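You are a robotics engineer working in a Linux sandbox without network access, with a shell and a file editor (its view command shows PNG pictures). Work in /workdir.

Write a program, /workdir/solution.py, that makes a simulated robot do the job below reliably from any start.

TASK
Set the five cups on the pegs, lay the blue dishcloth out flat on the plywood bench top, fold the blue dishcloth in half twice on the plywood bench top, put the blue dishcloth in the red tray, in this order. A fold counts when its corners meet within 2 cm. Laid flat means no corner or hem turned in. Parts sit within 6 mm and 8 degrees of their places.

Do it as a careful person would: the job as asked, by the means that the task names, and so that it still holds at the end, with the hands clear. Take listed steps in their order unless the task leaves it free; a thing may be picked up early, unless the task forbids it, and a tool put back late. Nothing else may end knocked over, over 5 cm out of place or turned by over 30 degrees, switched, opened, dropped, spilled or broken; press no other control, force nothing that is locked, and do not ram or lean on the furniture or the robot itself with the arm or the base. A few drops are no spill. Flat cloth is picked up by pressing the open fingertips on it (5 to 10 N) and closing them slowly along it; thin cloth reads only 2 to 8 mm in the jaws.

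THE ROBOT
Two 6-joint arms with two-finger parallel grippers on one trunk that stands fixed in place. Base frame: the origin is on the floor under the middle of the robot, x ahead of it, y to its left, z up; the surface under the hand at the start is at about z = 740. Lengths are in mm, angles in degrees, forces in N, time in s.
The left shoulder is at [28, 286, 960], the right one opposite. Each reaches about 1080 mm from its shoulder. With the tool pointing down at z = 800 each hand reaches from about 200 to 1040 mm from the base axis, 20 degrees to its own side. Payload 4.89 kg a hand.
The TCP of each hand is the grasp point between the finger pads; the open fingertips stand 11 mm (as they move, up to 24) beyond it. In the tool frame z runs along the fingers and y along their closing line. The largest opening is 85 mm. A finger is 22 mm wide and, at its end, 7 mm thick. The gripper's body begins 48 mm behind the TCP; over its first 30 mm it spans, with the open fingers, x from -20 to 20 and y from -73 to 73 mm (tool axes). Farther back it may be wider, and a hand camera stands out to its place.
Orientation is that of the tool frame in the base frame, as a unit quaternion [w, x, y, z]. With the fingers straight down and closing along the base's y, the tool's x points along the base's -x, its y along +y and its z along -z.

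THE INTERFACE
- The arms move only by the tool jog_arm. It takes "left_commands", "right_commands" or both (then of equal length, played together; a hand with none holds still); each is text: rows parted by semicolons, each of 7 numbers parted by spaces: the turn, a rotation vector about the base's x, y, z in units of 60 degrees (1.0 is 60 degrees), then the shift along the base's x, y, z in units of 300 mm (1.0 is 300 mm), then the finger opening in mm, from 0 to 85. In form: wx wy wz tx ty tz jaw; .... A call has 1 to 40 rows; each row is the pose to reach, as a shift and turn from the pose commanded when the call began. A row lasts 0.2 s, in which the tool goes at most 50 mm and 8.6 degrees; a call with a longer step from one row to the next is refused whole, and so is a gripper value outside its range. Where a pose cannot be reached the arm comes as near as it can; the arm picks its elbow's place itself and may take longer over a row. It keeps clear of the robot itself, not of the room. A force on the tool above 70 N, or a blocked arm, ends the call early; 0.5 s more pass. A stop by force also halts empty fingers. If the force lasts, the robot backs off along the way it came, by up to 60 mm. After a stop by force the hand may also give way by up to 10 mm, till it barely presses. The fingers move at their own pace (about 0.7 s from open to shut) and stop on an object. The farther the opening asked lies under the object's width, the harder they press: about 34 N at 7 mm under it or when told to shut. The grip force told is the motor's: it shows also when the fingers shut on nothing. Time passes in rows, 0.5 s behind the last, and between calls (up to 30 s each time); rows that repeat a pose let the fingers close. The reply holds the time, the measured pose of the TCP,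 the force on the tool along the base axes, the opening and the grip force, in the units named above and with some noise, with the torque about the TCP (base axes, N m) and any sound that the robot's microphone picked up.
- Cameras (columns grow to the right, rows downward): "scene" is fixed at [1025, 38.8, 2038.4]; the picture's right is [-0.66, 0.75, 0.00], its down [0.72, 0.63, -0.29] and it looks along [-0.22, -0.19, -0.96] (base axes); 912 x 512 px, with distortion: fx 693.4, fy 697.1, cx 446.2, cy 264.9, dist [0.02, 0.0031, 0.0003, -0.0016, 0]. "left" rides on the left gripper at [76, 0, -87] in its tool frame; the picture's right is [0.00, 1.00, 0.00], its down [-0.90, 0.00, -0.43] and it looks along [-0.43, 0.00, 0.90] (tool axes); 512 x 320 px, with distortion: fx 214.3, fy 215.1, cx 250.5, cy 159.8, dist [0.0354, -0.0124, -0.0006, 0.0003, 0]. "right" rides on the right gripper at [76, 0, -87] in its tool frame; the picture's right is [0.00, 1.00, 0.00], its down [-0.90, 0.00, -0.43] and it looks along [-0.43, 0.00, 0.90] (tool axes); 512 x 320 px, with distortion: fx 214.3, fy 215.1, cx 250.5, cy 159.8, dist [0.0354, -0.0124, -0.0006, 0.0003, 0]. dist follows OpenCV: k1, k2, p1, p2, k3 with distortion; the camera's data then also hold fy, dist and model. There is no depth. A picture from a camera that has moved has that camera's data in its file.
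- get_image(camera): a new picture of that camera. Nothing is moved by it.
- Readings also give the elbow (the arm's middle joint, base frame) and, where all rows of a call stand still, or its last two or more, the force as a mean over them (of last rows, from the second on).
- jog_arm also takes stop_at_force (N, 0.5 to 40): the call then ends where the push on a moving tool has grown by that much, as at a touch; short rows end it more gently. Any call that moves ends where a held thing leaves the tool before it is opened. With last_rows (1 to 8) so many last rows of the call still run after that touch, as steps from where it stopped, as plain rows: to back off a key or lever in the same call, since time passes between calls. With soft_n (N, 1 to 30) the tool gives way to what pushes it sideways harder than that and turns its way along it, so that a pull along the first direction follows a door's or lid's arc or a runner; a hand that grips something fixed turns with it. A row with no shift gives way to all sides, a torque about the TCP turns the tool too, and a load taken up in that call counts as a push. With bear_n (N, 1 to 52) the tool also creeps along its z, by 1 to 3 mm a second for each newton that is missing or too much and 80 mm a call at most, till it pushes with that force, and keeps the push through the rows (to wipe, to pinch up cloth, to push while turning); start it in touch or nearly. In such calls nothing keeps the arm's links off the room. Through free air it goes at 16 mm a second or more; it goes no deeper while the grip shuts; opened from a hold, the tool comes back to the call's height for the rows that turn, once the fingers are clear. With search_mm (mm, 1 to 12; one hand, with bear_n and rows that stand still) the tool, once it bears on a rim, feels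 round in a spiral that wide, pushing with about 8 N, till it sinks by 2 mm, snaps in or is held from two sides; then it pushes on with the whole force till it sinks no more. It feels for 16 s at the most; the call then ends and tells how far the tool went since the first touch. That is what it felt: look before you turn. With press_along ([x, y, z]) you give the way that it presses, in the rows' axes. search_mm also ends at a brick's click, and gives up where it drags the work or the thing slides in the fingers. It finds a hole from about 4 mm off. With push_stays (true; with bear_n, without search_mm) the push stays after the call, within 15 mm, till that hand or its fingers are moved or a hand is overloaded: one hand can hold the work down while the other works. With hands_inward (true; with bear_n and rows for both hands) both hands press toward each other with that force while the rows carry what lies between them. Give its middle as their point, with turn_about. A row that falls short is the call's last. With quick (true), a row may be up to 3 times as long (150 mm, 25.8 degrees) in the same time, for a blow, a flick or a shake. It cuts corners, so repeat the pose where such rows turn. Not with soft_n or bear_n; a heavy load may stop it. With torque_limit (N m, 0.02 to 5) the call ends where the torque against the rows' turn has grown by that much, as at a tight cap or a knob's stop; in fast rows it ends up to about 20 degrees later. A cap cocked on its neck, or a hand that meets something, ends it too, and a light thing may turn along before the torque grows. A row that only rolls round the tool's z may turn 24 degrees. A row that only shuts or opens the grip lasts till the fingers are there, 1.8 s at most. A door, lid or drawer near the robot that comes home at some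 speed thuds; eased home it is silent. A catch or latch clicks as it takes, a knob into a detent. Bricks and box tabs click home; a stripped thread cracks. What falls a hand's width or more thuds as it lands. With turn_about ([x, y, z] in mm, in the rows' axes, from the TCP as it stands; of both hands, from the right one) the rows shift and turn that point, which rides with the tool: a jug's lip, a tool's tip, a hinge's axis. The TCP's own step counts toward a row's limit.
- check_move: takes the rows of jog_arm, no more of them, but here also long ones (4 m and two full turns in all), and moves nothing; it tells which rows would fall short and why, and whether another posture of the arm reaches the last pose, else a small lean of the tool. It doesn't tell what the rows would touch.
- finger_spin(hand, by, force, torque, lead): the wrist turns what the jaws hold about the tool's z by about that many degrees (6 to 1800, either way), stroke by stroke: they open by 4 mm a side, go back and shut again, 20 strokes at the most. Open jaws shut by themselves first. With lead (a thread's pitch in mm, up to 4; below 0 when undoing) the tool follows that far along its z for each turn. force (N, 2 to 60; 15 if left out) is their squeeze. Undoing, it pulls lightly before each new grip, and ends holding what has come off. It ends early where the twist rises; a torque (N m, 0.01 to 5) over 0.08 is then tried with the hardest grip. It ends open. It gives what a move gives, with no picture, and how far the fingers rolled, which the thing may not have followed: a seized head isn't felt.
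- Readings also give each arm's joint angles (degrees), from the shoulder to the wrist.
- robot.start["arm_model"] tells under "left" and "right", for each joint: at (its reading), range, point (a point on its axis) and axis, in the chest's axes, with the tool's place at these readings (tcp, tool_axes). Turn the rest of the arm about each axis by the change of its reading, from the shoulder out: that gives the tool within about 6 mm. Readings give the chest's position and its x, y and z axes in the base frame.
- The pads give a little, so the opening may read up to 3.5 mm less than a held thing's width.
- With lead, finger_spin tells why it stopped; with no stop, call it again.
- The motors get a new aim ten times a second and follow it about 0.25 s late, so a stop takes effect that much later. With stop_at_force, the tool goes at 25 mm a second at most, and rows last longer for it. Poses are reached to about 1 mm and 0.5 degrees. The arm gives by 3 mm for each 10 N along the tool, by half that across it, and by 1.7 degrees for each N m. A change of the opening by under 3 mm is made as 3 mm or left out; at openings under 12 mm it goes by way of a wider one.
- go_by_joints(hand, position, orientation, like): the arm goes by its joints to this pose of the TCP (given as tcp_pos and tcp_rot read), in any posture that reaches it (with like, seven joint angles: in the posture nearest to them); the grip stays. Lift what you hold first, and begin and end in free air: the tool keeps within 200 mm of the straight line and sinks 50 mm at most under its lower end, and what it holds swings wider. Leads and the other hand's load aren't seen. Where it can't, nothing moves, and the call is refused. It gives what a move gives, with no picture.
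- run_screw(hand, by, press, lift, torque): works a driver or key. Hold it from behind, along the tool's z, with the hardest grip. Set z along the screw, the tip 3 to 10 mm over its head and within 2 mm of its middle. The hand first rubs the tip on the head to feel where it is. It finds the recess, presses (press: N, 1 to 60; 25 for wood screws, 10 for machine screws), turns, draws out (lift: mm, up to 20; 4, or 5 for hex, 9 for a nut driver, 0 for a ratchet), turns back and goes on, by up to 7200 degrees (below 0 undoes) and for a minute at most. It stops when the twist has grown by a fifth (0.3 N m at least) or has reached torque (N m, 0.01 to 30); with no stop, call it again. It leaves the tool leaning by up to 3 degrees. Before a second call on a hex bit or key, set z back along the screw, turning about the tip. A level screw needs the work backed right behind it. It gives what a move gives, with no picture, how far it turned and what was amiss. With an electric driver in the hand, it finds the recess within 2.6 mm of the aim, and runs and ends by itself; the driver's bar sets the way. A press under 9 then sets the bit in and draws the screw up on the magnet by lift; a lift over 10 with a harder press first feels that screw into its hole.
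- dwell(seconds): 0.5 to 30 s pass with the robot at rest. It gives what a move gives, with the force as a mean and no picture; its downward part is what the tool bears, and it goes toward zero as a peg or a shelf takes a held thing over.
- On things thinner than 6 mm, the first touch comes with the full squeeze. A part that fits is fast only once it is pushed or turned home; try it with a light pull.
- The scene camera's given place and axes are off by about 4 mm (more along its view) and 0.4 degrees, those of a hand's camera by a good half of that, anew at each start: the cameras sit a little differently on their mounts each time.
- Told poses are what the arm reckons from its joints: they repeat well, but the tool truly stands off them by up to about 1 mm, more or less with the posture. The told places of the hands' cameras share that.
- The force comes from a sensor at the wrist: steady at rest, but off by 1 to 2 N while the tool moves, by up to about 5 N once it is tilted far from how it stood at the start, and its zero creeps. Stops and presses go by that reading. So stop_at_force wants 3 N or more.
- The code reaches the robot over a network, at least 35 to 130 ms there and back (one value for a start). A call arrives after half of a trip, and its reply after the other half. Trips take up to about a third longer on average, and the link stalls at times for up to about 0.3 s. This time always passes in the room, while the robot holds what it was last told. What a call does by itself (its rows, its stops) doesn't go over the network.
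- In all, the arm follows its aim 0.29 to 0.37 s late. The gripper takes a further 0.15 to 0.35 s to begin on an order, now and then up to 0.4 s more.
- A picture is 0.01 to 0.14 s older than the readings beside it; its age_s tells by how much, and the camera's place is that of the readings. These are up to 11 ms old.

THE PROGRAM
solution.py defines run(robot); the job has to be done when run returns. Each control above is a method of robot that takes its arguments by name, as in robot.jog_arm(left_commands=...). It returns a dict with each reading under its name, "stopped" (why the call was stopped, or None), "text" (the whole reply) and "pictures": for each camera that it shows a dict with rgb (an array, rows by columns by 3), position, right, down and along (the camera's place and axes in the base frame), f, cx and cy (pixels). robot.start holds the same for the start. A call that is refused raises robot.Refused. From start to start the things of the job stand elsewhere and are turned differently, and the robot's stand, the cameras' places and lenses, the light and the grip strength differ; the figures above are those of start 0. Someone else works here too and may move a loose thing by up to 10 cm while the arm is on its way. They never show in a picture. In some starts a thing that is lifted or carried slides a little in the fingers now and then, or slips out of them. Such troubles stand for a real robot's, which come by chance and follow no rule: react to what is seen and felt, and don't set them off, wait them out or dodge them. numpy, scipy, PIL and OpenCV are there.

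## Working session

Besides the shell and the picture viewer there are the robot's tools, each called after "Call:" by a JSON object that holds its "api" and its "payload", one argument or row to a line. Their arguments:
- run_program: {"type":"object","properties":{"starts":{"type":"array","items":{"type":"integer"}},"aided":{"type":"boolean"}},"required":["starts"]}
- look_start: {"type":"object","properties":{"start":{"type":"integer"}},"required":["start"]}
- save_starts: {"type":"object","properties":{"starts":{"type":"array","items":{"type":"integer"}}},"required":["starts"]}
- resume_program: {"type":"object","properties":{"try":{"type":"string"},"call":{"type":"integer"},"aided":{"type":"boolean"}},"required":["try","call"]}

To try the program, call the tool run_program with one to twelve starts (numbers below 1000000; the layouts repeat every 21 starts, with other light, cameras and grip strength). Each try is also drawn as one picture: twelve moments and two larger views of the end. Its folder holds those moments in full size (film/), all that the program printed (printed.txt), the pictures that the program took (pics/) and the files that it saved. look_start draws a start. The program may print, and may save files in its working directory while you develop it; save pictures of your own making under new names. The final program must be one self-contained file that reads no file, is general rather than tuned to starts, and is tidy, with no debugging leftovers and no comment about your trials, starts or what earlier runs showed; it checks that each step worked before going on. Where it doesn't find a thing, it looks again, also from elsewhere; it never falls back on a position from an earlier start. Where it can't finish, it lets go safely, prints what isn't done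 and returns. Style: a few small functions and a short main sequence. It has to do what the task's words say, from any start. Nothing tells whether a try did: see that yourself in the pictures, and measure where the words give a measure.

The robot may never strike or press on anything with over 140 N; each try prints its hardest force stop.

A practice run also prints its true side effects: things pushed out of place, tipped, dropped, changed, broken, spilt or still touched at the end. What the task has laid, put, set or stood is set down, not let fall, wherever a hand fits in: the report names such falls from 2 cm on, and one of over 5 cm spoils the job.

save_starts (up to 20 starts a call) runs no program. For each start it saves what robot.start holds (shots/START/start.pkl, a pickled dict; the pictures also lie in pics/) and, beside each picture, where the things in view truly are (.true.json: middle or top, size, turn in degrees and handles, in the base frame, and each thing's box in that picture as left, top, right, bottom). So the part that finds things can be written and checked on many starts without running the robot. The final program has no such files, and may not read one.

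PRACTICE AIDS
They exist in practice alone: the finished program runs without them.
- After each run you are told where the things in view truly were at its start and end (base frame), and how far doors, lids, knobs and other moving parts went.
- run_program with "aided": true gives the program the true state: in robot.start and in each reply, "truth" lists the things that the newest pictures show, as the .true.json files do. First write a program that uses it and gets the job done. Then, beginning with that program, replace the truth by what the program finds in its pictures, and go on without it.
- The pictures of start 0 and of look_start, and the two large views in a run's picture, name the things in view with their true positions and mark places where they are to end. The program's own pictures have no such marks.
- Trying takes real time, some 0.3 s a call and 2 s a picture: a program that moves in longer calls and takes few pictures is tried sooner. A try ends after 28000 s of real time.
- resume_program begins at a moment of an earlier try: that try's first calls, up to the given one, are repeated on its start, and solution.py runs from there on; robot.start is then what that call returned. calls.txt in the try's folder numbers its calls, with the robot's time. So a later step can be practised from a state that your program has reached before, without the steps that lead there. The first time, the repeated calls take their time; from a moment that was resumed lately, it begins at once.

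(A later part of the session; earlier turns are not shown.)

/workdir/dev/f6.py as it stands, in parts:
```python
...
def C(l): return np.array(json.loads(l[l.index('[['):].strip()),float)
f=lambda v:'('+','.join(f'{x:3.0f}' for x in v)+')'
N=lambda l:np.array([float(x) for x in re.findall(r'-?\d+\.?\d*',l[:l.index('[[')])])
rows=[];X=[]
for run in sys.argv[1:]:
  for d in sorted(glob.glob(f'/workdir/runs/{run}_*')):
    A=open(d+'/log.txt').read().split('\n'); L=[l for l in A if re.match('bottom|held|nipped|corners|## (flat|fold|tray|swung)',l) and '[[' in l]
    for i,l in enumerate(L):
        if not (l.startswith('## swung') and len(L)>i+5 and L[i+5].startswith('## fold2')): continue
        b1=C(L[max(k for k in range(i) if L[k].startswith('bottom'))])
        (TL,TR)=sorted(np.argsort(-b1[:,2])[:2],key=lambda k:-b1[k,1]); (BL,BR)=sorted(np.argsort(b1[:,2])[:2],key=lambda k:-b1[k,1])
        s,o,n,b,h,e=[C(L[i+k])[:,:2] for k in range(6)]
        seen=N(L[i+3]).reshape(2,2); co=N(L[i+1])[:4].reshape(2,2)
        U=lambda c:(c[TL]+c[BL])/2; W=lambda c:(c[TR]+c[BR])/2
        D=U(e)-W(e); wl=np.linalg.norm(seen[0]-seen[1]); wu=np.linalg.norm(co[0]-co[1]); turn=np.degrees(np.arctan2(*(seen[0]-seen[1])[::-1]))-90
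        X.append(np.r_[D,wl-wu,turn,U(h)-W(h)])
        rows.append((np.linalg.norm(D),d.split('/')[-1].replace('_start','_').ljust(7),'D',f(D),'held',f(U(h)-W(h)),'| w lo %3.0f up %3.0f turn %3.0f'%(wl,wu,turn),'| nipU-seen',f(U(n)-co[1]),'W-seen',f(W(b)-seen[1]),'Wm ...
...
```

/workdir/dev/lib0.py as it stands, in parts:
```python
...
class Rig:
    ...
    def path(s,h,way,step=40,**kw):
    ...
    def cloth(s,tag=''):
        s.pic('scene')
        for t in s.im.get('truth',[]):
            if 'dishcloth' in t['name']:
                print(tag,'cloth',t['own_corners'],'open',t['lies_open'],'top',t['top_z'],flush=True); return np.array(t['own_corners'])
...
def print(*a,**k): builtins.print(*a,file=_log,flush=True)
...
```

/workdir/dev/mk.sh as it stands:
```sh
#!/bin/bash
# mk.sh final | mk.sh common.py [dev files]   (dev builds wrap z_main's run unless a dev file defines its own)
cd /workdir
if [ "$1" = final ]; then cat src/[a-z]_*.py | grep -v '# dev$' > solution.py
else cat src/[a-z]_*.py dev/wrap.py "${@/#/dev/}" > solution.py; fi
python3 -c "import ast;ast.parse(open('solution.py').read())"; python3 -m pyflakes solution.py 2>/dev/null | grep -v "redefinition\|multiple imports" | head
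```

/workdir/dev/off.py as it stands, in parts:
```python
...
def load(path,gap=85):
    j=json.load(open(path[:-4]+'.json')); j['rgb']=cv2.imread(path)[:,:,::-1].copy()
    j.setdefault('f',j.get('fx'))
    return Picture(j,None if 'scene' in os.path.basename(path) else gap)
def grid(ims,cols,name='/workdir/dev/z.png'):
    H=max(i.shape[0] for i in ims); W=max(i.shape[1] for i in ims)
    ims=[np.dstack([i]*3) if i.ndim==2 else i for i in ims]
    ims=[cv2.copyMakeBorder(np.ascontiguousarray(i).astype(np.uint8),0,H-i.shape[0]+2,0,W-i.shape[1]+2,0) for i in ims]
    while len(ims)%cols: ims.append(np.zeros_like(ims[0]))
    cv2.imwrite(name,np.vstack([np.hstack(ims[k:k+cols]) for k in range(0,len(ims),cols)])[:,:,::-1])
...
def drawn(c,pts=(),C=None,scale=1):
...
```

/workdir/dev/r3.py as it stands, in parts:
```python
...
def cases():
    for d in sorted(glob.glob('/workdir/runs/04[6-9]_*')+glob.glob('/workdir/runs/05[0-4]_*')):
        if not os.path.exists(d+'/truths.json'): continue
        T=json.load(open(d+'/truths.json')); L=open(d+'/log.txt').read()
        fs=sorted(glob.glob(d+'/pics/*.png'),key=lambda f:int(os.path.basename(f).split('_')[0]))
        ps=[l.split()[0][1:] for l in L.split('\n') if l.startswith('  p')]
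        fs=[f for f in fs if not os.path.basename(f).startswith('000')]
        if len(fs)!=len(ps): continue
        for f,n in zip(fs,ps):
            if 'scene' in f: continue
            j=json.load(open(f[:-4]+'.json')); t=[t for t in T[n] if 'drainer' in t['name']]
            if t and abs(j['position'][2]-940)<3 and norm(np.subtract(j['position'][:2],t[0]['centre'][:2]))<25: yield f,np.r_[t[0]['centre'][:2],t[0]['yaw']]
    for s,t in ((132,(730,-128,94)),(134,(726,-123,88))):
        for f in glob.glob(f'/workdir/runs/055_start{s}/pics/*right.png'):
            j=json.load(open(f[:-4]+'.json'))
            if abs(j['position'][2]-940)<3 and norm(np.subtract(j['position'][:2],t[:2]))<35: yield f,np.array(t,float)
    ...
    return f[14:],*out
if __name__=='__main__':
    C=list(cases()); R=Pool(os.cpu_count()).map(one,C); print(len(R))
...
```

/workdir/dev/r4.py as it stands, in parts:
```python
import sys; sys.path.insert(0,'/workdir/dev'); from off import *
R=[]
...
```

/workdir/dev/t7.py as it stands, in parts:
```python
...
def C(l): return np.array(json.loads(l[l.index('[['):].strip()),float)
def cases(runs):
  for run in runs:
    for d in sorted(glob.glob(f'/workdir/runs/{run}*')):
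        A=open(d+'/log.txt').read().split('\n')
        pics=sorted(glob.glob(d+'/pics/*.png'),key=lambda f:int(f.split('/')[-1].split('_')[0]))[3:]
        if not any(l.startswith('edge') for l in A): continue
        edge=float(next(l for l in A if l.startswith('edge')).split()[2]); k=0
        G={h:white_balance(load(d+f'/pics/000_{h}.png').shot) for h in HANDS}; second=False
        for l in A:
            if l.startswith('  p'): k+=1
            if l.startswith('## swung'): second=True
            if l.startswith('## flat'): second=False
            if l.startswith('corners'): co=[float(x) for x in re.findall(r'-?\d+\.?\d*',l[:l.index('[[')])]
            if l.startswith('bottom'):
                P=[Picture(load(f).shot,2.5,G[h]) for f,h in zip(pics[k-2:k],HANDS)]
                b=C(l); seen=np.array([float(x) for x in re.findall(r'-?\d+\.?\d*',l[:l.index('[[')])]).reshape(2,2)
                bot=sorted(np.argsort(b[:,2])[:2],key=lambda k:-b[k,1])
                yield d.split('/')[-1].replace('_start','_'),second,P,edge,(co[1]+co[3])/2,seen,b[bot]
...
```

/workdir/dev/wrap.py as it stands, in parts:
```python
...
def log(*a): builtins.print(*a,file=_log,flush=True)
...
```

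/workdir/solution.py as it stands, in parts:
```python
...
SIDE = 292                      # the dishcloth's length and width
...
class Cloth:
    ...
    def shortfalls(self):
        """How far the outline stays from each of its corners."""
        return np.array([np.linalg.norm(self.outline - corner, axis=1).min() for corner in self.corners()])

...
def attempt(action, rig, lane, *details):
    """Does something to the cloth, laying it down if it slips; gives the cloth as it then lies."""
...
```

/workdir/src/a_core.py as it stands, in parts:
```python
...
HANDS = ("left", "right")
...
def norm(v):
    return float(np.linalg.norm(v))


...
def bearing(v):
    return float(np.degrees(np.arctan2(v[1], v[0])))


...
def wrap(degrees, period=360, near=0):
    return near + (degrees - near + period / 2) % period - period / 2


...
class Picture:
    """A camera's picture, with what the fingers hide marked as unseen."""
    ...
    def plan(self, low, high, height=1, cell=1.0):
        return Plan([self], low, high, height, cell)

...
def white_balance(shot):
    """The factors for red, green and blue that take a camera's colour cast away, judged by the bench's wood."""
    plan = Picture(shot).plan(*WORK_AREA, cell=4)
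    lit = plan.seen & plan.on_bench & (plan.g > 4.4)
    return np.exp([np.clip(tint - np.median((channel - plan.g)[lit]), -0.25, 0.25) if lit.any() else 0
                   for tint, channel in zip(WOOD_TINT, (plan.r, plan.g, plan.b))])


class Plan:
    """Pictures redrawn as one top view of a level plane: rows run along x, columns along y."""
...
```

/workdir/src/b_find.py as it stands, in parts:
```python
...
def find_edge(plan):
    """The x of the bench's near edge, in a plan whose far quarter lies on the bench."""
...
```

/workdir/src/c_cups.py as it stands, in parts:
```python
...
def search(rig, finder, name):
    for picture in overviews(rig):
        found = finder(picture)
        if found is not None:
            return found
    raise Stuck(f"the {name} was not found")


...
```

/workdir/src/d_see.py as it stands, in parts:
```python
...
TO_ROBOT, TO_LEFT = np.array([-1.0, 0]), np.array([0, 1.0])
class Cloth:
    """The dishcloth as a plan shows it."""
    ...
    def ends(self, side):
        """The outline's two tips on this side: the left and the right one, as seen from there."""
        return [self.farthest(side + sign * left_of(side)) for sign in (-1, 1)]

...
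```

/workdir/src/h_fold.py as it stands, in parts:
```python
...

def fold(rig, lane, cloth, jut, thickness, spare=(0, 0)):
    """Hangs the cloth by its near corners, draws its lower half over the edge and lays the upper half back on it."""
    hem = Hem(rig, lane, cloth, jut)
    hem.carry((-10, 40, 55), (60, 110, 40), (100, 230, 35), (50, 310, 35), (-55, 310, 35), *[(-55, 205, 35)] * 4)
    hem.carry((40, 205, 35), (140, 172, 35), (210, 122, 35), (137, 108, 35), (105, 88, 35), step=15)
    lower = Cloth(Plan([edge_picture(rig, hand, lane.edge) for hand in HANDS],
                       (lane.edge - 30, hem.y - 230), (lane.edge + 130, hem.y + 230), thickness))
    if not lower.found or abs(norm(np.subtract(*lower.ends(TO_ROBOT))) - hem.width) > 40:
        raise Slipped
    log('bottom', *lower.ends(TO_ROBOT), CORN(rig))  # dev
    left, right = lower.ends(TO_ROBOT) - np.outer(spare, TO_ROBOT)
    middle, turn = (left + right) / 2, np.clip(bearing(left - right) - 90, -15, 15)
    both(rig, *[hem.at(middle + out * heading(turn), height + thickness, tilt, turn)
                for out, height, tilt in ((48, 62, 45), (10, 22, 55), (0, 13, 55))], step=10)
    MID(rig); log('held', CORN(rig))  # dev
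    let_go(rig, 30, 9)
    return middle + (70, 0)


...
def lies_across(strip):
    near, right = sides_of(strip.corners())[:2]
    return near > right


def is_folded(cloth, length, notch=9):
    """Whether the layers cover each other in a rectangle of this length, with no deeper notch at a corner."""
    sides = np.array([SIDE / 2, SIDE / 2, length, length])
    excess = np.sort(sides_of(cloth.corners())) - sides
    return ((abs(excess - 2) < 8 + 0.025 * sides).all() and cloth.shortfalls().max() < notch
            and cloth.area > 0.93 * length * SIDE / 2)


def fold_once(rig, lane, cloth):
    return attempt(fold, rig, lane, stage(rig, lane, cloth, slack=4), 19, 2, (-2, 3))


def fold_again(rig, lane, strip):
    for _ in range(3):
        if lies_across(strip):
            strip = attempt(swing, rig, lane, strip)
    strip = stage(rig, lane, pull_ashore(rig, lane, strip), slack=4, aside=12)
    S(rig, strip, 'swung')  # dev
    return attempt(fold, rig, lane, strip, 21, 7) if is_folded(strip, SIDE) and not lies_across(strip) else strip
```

```bash
cd /workdir; cat > dev/f7.py <<'E'
import sys,glob,re,json,numpy as np
R=[]
for run in sys.argv[1:]:
  for d in sorted(glob.glob(f'/workdir/runs/{run}_*')):
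    L=[l for l in open(d+'/log.txt') if l.startswith('## ')]
    for i,l in enumerate(L):
        if l.startswith('## fold2') and '[[' in l:
            e=np.array(json.loads(l[l.index('[['):]),float); s2=max(np.linalg.norm((p-q)[:2]) for p in e for q in e)
            t=''
            if i+1<len(L) and L[i+1].startswith('## tray'):
                e=np.array(json.loads(L[i+1][L[i+1].index('[['):]),float); t='tray %2.0f/%2.0f '%(max(np.linalg.norm((p-q)[:2]) for p in e for q in e),max(np.linalg.norm(p-q) for p in e for q in e))+re.search(r'sides.*area \S+',L[i+1])[0]
            R.append((s2,d[14:].replace('_start','_'),re.search(r'sides.*area \S+',l)[0],t))
R.sort(reverse=True); print(len(R),np.percentile([r[0] for r in R],[25,50,75,90]))
for r in R[:22]: print('%2.0f'%r[0],*r[1:])
E
python3 dev/f7.py 051 052 054 056
```

```text
49 [ 8.06225775 11.40175425 15.5241747  19.21262187]
26 052_114 sides [158 146 142 144] short [3 8 2 3] area 0.26 
25 054_126 sides [148 154 152 146] short [2 4 3 2] area 0.27 tray 25/30 sides [150 155 155 149] short [2 5 3 3] area 0.28
21 051_83 sides [154 148 141 144] short [2 8 2 1] area 0.26 
21 052_105 sides [157 147 164 146] short [4 5 7 5] area 0.28 
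21 056_132 sides [154 145 148 152] short [5 1 3 1] area 0.27 tray 26/29 sides [159 150 149 148] short [2 5 3 1] area 0.28
19 054_122 sides [151 162 154 150] short [ 1 10  2  0] area 0.29 
18 056_141 sides [152 157 151 149] short [1 5 2 2] area 0.28 tray 19/21 sides [154 155 155 151] short [1 6 1 4] area 0.28
18 051_81 sides [149 157 152 141] short [1 1 8 6] area 0.27 
18 056_144 sides [147 148 151 148] short [1 3 2 2] area 0.27 tray 15/15 sides [150 154 151 146] short [5 6 3 2] area 0.27
17 052_116 sides [147 148 146 146] short [1 6 4 4] area 0.26 tray 19/19 sides [150 149 149 145] short [5 3 3 0] area 0.27
17 051_80 sides [152 149 145 145] short [3 4 4 0] area 0.26 
16 052_109 sides [149 152 142 144] short [2 6 2 2] area 0.26 tray 11/13 sides [151 152 145 145] short [1 5 2 2] area 0.27
16 052_105 sides [143 148 149 143] short [2 2 7 1] area 0.26 
15 054_123 sides [148 153 150 149] short [2 2 2 1] area 0.27 tray 17/20 sides [152 148 150 150] short [3 2 1 2] area 0.27
15 052_105 sides [153 144 142 149] short [8 3 5 2] area 0.26 
15 051_63 sides [150 154 145 147] short [1 3 3 1] area 0.27 
14 056_138 sides [148 152 150 152] short [2 0 2 2] area 0.27 tray 16/18 sides [152 151 151 149] short [1 4 1 3] area 0.27
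14 052_108 sides [156 157 147 148] short [0 6 1 3] area 0.28 tray 10/12 sides [155 158 150 148] short [3 3 2 2] area 0.28
13 054_117 sides [150 152 148 151] short [4 1 3 1] area 0.27 tray 13/17 sides [150 150 150 154] short [2 1 2 2] area 0.28
13 052_113 sides [151 143 144 149] short [1 3 3 1] area 0.26 tray 13/14 sides [153 148 147 148] short [0 5 2 2] area 0.27
13 054_122 sides [152 162 150 146] short [1 4 3 2] area 0.28 
12 056_142 sides [156 155 146 146] short [1 5 3 1] area 0.27 tray 12/12 sides [158 155 148 146] short [1 5 2 1] area 0.28
```

```bash
cd /workdir; cat > dev/f8.py <<'E'
# second fold: the lower half as the hands saw it
import sys; sys.path.insert(0,'/workdir/dev'); from off import *
import re
def C(l): return np.array(json.loads(l[l.index('[['):].strip()),float)
N=lambda l:np.array([float(x) for x in re.findall(r'-?\d+\.?\d*',l[:l.index('[[')])])
num=lambda f:int(os.path.basename(f).split('_')[0])
def cases(runs,stage='swung'):
  for run in runs:
    for d in sorted(glob.glob(f'/workdir/runs/{run}_*')):
        A=open(d+'/log.txt').read().split('\n'); fs=[f for f in sorted(glob.glob(d+'/pics/*.png'),key=num) if num(f)>0]
        pidx=np.cumsum([l.startswith('  p') for l in A])-1
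        edge=[float(l.split()[2]) for l in A if l.startswith('edge')][0]
        I=[i for i,l in enumerate(A) if re.match('bottom|held|nipped|corners|## (flat|fold|tray|swung)',l) and '[[' in l]; L=[A[i] for i in I]
        g={h:white_balance(load(d+f'/pics/000_{h}.png').shot) for h in HANDS}
        for i,l in enumerate(L):
            if not (l.startswith('## '+stage) and len(L)>i+5 and L[i+5].startswith('## fold')): continue
            P=[]
            for h,f in zip(HANDS,fs[pidx[I[i+3]]-1:pidx[I[i+3]]+1]):
                p=Picture(load(f).shot,3,g[h]); s=find_edge(p.plan((edge-16,p.eye[1]-70),(edge+16,p.eye[1]+70),0))
                if s is not None: p.eye[0]+=edge-s
                P.append(p)
            yield d[14:].replace('_start','_'),edge,P,L,i
if __name__=='__main__':
    ims=[]
    for name,edge,P,L,i in cases(sys.argv[1:]):
        b1=C(L[max(k for k in range(i) if L[k].startswith('bottom'))])
        (TL,TR)=sorted(np.argsort(-b1[:,2])[:2],key=lambda k:-b1[k,1]); (BL,BR)=sorted(np.argsort(b1[:,2])[:2],key=lambda k:-b1[k,1])
        b,e=C(L[i+3]),C(L[i+5]); seen=N(L[i+3]).reshape(2,2); y=seen[:,1].mean(); D=(e[TL]+e[BL]-e[TR]-e[BR])[:2]/2
        c=Cloth(Plan(P,(edge-10,y-105),(edge+130,y+105),7)); l,r=c.ends(TO_ROBOT)
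        ang=lambda tip:wrap(bearing(c.edge(tip,tip+(100,0))[1]),180)
        print(name,'D',D,'turn %.1f'%(bearing(seen[0]-seen[1])-90),'sides %.1f %.1f'%(ang(l),ang(r)),'front %.1f'%wrap(bearing(c.edge(l,r)[1])-90,180))
        im=drawn(c,seen,b[[TR,BR]],1.4); cv2.putText(im,f'{name} {D.round()}',(3,12),0,0.45,(255,255,255),1); ims.append(im)
    grid(ims,5)
E
python3 dev/f8.py 054 056
```

```text
054_117 D [ 1.  -7.5] turn 0.8 sides 1.5 1.6 front -0.9
054_118 D [-4.5 -1.5] turn -2.8 sides -2.4 -3.3 front -2.7
054_119 D [-1. -4.] turn 2.0 sides 0.0 2.6 front 2.7
054_120 D [ 0.  -4.5] turn 0.0 sides 3.2 -0.0 front 0.0
054_121 D [-4. -4.] turn -0.8 sides -0.0 -0.0 front -0.9
054_122 D [-6.5  1. ] turn 1.2 sides 0.0 -0.0 front 0.0
054_122 D [ 5.5 -2. ] turn 1.5 sides -0.0 1.5 front -0.0
054_122 D [ 2.5 -6. ] turn 3.1 sides 3.8 0.0 front 2.7
054_123 D [ 0. -8.] turn 2.0 sides 2.5 2.9 front 0.0
054_124 D [ 0.5 -1. ] turn 1.2 sides 2.0 -0.0 front 2.2
054_126 D [6.5 8. ] turn 0.8 sides 0.0 0.0 front -2.2
056_132 D [  6.5 -11.5] turn 0.8 sides 0.0 1.9 front 0.9
056_134 D [-5.   2.5] turn -3.6 sides -6.7 -2.5 front -2.2
056_138 D [ 2.  -7.5] turn 0.8 sides 0.0 1.6 front -1.2
056_139 D [ 1. -5.] turn 2.4 sides 3.7 3.9 front -0.8
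056_140 D [-2.  -0.5] turn 0.8 sides 1.6 1.8 front 1.0
056_141 D [ 3.5 -7. ] turn 3.9 sides 2.0 5.7 front 0.9
056_142 D [-7.   9.5] turn -1.6 sides -1.5 -1.6 front -1.0
056_143 D [-1. -3.] turn -1.6 sides -1.9 -0.0 front -3.3
056_144 D [-2.   0.5] turn 1.6 sides 2.7 2.7 front -3.6
056_145 D [-5.   2.5] turn 2.7 sides 2.7 3.7 front 2.9
```

View /workdir/dev/z.png

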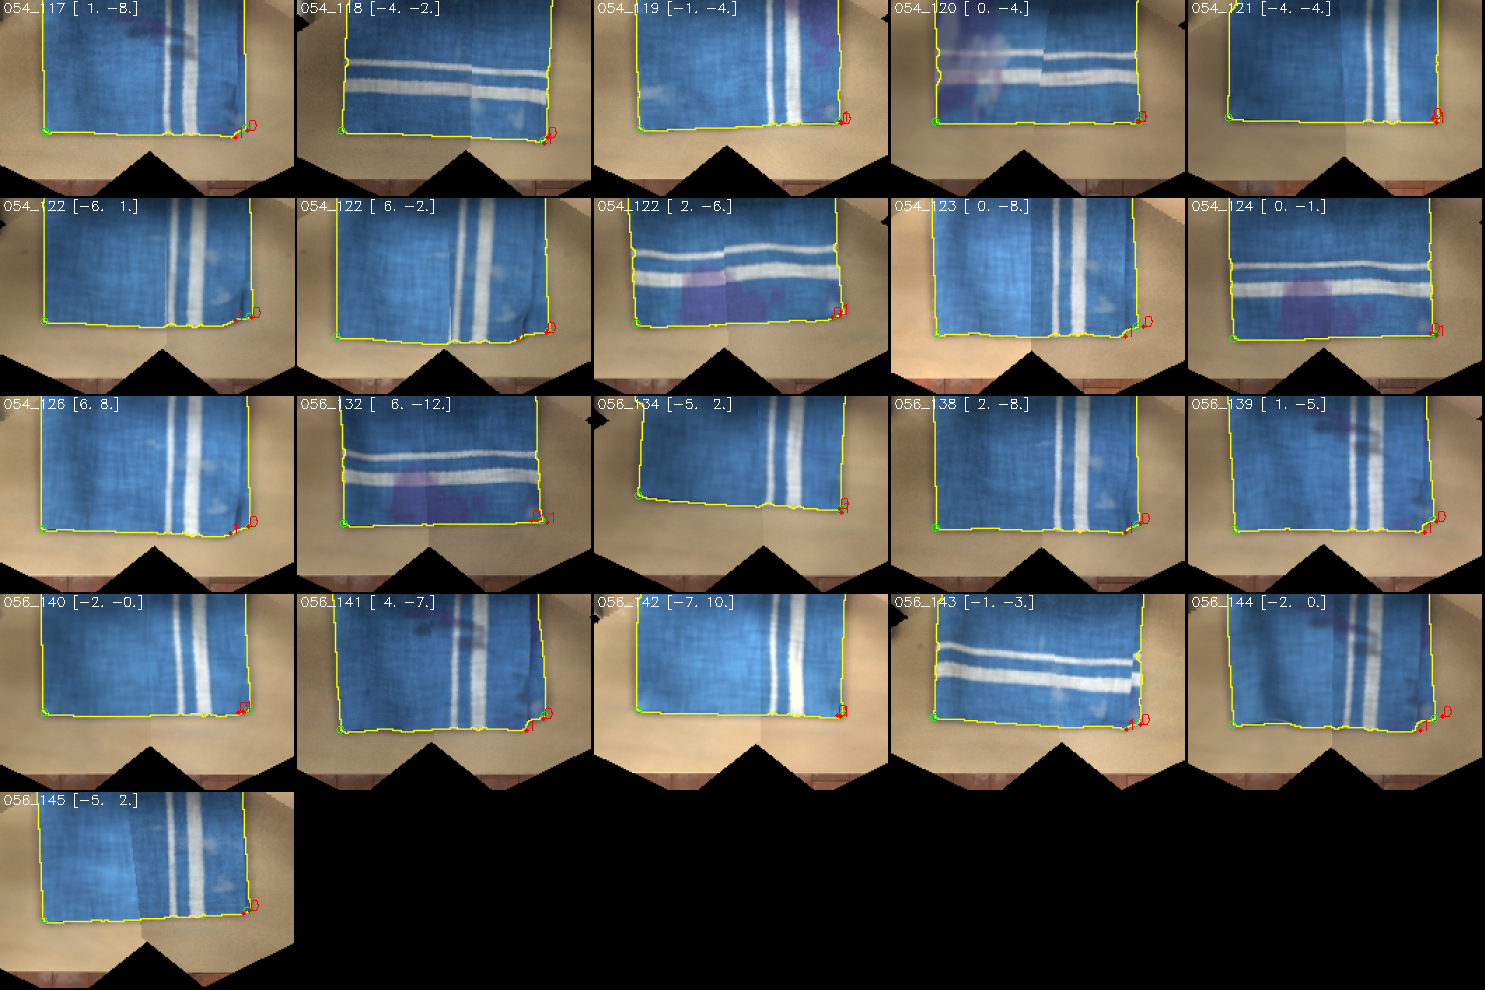

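```bash
cd /workdir; cat > dev/f9.py <<'E'
import sys,glob,re,json,numpy as np
def C(l): return np.array(json.loads(l[l.index('[['):].strip()),float)
N=lambda l:np.array([float(x) for x in re.findall(r'-?\d+\.?\d*',l[:l.index('[[')])])
np.set_printoptions(precision=2,suppress=True)
X={1:[],2:[]}
for run in sys.argv[1:]:
  for d in sorted(glob.glob(f'/workdir/runs/{run}_*')):
    A=open(d+'/log.txt').read().split('\n'); L=[l for l in A if re.match('bottom|held|## (fold)',l) and '[[' in l]
    for i,l in enumerate(L[:-2]):
        if not(l.startswith('bottom') and L[i+1].startswith('held') and L[i+2].startswith('## fold')): continue
        b,e=C(l),C(L[i+2]); s=N(l).reshape(2,2); turn=np.degrees(np.arctan2(*(s[0]-s[1])[::-1]))-90
        o=np.argsort(-b[:,2]); D=(e[o[:2]].mean(0)-e[o[2:]].mean(0))[:2]
        X[int(L[i+2][7])].append([*D,turn,s[:,1].mean()-b[o[:2],1].mean(),s[:,0].mean()])
for k,x in X.items():
    x=np.array(x); print('fold',k,len(x),'mean',x.mean(0),'sd',x.std(0))
    for j in (0,1):
        for cols in ([2],[3],[2,3],[4]):
            M=np.c_[np.ones(len(x)),x[:,cols]-(x[:,cols].mean(0) if cols==[4] else 0)]; w=np.linalg.lstsq(M,x[:,j],rcond=None)[0]; print('  ','xy'[j],cols,w,'%.1f'%(x[:,j]-M@w).std())
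E
python3 dev/f9.py 054 056; python3 dev/f9.py 049 050 051 052 054 056
```

```text
fold 1 23 mean [  2.65  -1.04   0.01   0.2  599.02] sd [ 2.74  1.82  2.02 10.16  4.83]
   x [2] [ 2.66 -0.4 ] 2.6
   x [3] [2.64 0.07] 2.7
   x [2, 3] [ 2.66 -0.57 -0.04] 2.6
   x [4] [ 2.65 -0.19] 2.6
   y [2] [-1.05  0.45] 1.6
   y [3] [-1.02 -0.11] 1.4
   y [2, 3] [-1.01 -0.33 -0.17] 1.4
   y [4] [-1.04  0.17] 1.6
fold 2 21 mean [ -0.43  -2.33   0.74  66.27 616.92] sd [3.92 5.08 1.85 7.76 5.29]
   x [2] [-1.15  0.97] 3.5
   x [3] [18.17 -0.28] 3.3
   x [2, 3] [21.07 -0.2  -0.32] 3.3
   x [4] [-0.43 -0.38] 3.4
   y [2] [-1.63 -0.96] 4.8
   y [3] [-17.68   0.23] 4.7
   y [2, 3] [-10.74  -0.48   0.13] 4.7
   y [4] [-2.33  0.23] 4.9
fold 1 67 mean [  5.1   -0.19   0.49  -1.75 599.89] sd [ 5.86  2.41  2.27 11.24  5.83]
   x [2] [ 5.16 -0.11] 5.9
   x [3] [ 4.96 -0.08] 5.8
   x [2, 3] [ 5.28 -1.76 -0.39] 5.4
   x [4] [ 5.1  -0.02] 5.9
   y [2] [-0.34  0.31] 2.3
   y [3] [-0.34 -0.09] 2.2
   y [2, 3] [-0.29 -0.27 -0.14] 2.2
   y [4] [-0.19  0.12] 2.3
fold 2 62 mean [ -0.79  -0.41   0.39  68.18 618.2 ] sd [4.34 5.75 2.55 9.46 6.18]
   x [2] [-1.15  0.93] 3.6
   x [3] [15.47 -0.24] 3.7
   x [2, 3] [ 6.14  0.61 -0.11] 3.6
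   x [4] [-0.79  0.06] 4.3
   y [2] [ 0.08 -1.28] 4.7
   y [3] [-21.82   0.31] 4.9
   y [2, 3] [-6.89 -0.98  0.1 ] 4.7
   y [4] [-0.41 -0.16] 5.7
```

```bash
cd /workdir; cat > dev/f10.py <<'E'
import sys,glob,re,json,numpy as np
R=[]
for run in sys.argv[1:]:
  for d in sorted(glob.glob(f'/workdir/runs/{run}_*')):
    L=[l for l in open(d+'/log.txt') if l.startswith('## ')]
    for i,l in enumerate(L[:-1]):
        if l.startswith('## fold1') and '[[' in l:
            e=np.array(json.loads(l[l.index('[['):]),float)[:,:2]; E=max(sorted(np.linalg.norm(e-p,axis=1))[1] for p in e)
            nx=L[i+1].split()[1]; fin=''
            if nx=='swung' and i+2<len(L) and L[i+2].startswith('## fold2'): fin='-> s'+L[i+2].split('span')[1].split()[0]
            R.append((nx!='swung',E,d[14:].replace('_start','_'),re.search(r'sides.*area \S+',l)[0],fin))
R.sort(reverse=True); print(len(R))
for r in R:
    if r[0] or r[1]>13: print('REJ' if r[0] else 'acc','%2.0f'%r[1],*r[2:])
E
python3 dev/f10.py 050 051 052 054 056
```

```text
57
REJ 291 051_65 sides [290 291 285 291] short [5 2 2 0] area 1.00 
REJ 67 050_49 sides [228 153  82 215] short [88 14  0  2] area 0.25 
REJ 44 051_70 sides [289 142 303 149] short [8 9 2 2] area 0.50 
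REJ 24 052_107 sides [296 145 297 144] short [1 6 0 2] area 0.52 
REJ 17 052_115 sides [298 145 298 138] short [2 8 0 1] area 0.52 
REJ  6 056_143 sides [294 140 295 134] short [1 1 2 3] area 0.50 
REJ  4 056_143 sides [292 144 296 131] short [0 1 1 3] area 0.50 
acc 65 050_49 sides [214 157  83 196] short [67 17  1  1] area 0.25 -> s97
acc 27 051_65 sides [292 139 296 149] short [5 2 0 2] area 0.49 
acc 26 052_107 sides [296 142 299 143] short [1 4 0 3] area 0.52 -> s15
acc 23 054_126 sides [297 145 297 143] short [5 1 2 1] area 0.52 -> s29
acc 18 051_80 sides [295 146 296 143] short [1 2 1 0] area 0.52 
acc 16 052_105 sides [289 140 296 141] short [5 3 2 1] area 0.49 -> s23
acc 16 052_110 sides [291 142 297 145] short [0 0 1 1] area 0.51 -> s17
acc 15 051_83 sides [291 151 293 144] short [1 7 1 1] area 0.51 
acc 15 052_114 sides [294 141 294 147] short [6 2 0 3] area 0.51 -> s13
acc 15 052_116 sides [288 137 293 144] short [2 6 1 1] area 0.50 -> s17
acc 14 051_81 sides [291 145 299 146] short [2 1 2 0] area 0.53 
acc 13 052_105 sides [291 142 292 145] short [6 6 3 2] area 0.51 -> s19
```

```bash
cd /workdir; python3 - <<'E'
p='src/h_fold.py'; s=open(p).read()
s=s.replace('''def fold(rig, lane, cloth, jut, thickness, spare=(0, 0)):
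    """Hangs the cloth by its near corners, draws its lower half over the edge and lays the upper half back on it."""
''','''def fold(rig, lane, cloth, jut, thickness, spare, follow):
    """Hangs the cloth by its near corners, draws its lower half over the edge and lays the upper half back on it.

    The hands go `spare` mm past the lower corners and turn by the share `follow` of the lower half's turn.
    """
''')
s=s.replace("np.clip(bearing(left - right) - 90, -15, 15)","follow * np.clip(bearing(left - right) - 90, -15, 15)")
s=s.replace("19, 2, (-2, 3))","19, 2, (-2, 3), 1)")
s=s.replace('''    return attempt(fold, rig, lane, strip, 21, 7) if is_folded(strip, SIDE) and not lies_across(strip) else strip
''','''    if lies_across(strip) or not is_folded(strip, SIDE):
        return strip
    return attempt(fold, rig, lane, strip, 21, 7, (0, 0), 0.45)
''')
s=s.replace('''    return ((abs(excess - 2) < 8 + 0.025 * sides).all() and cloth.shortfalls().max() < notch
''','''    return (excess.min() > -16 and (excess < 10 + 0.025 * sides).all() and cloth.shortfalls().max() < notch
''')
open(p,'w').write(s)
E
dev/mk.sh final; cp solution.py dev/final_057.py
```

```text
(no output)
```

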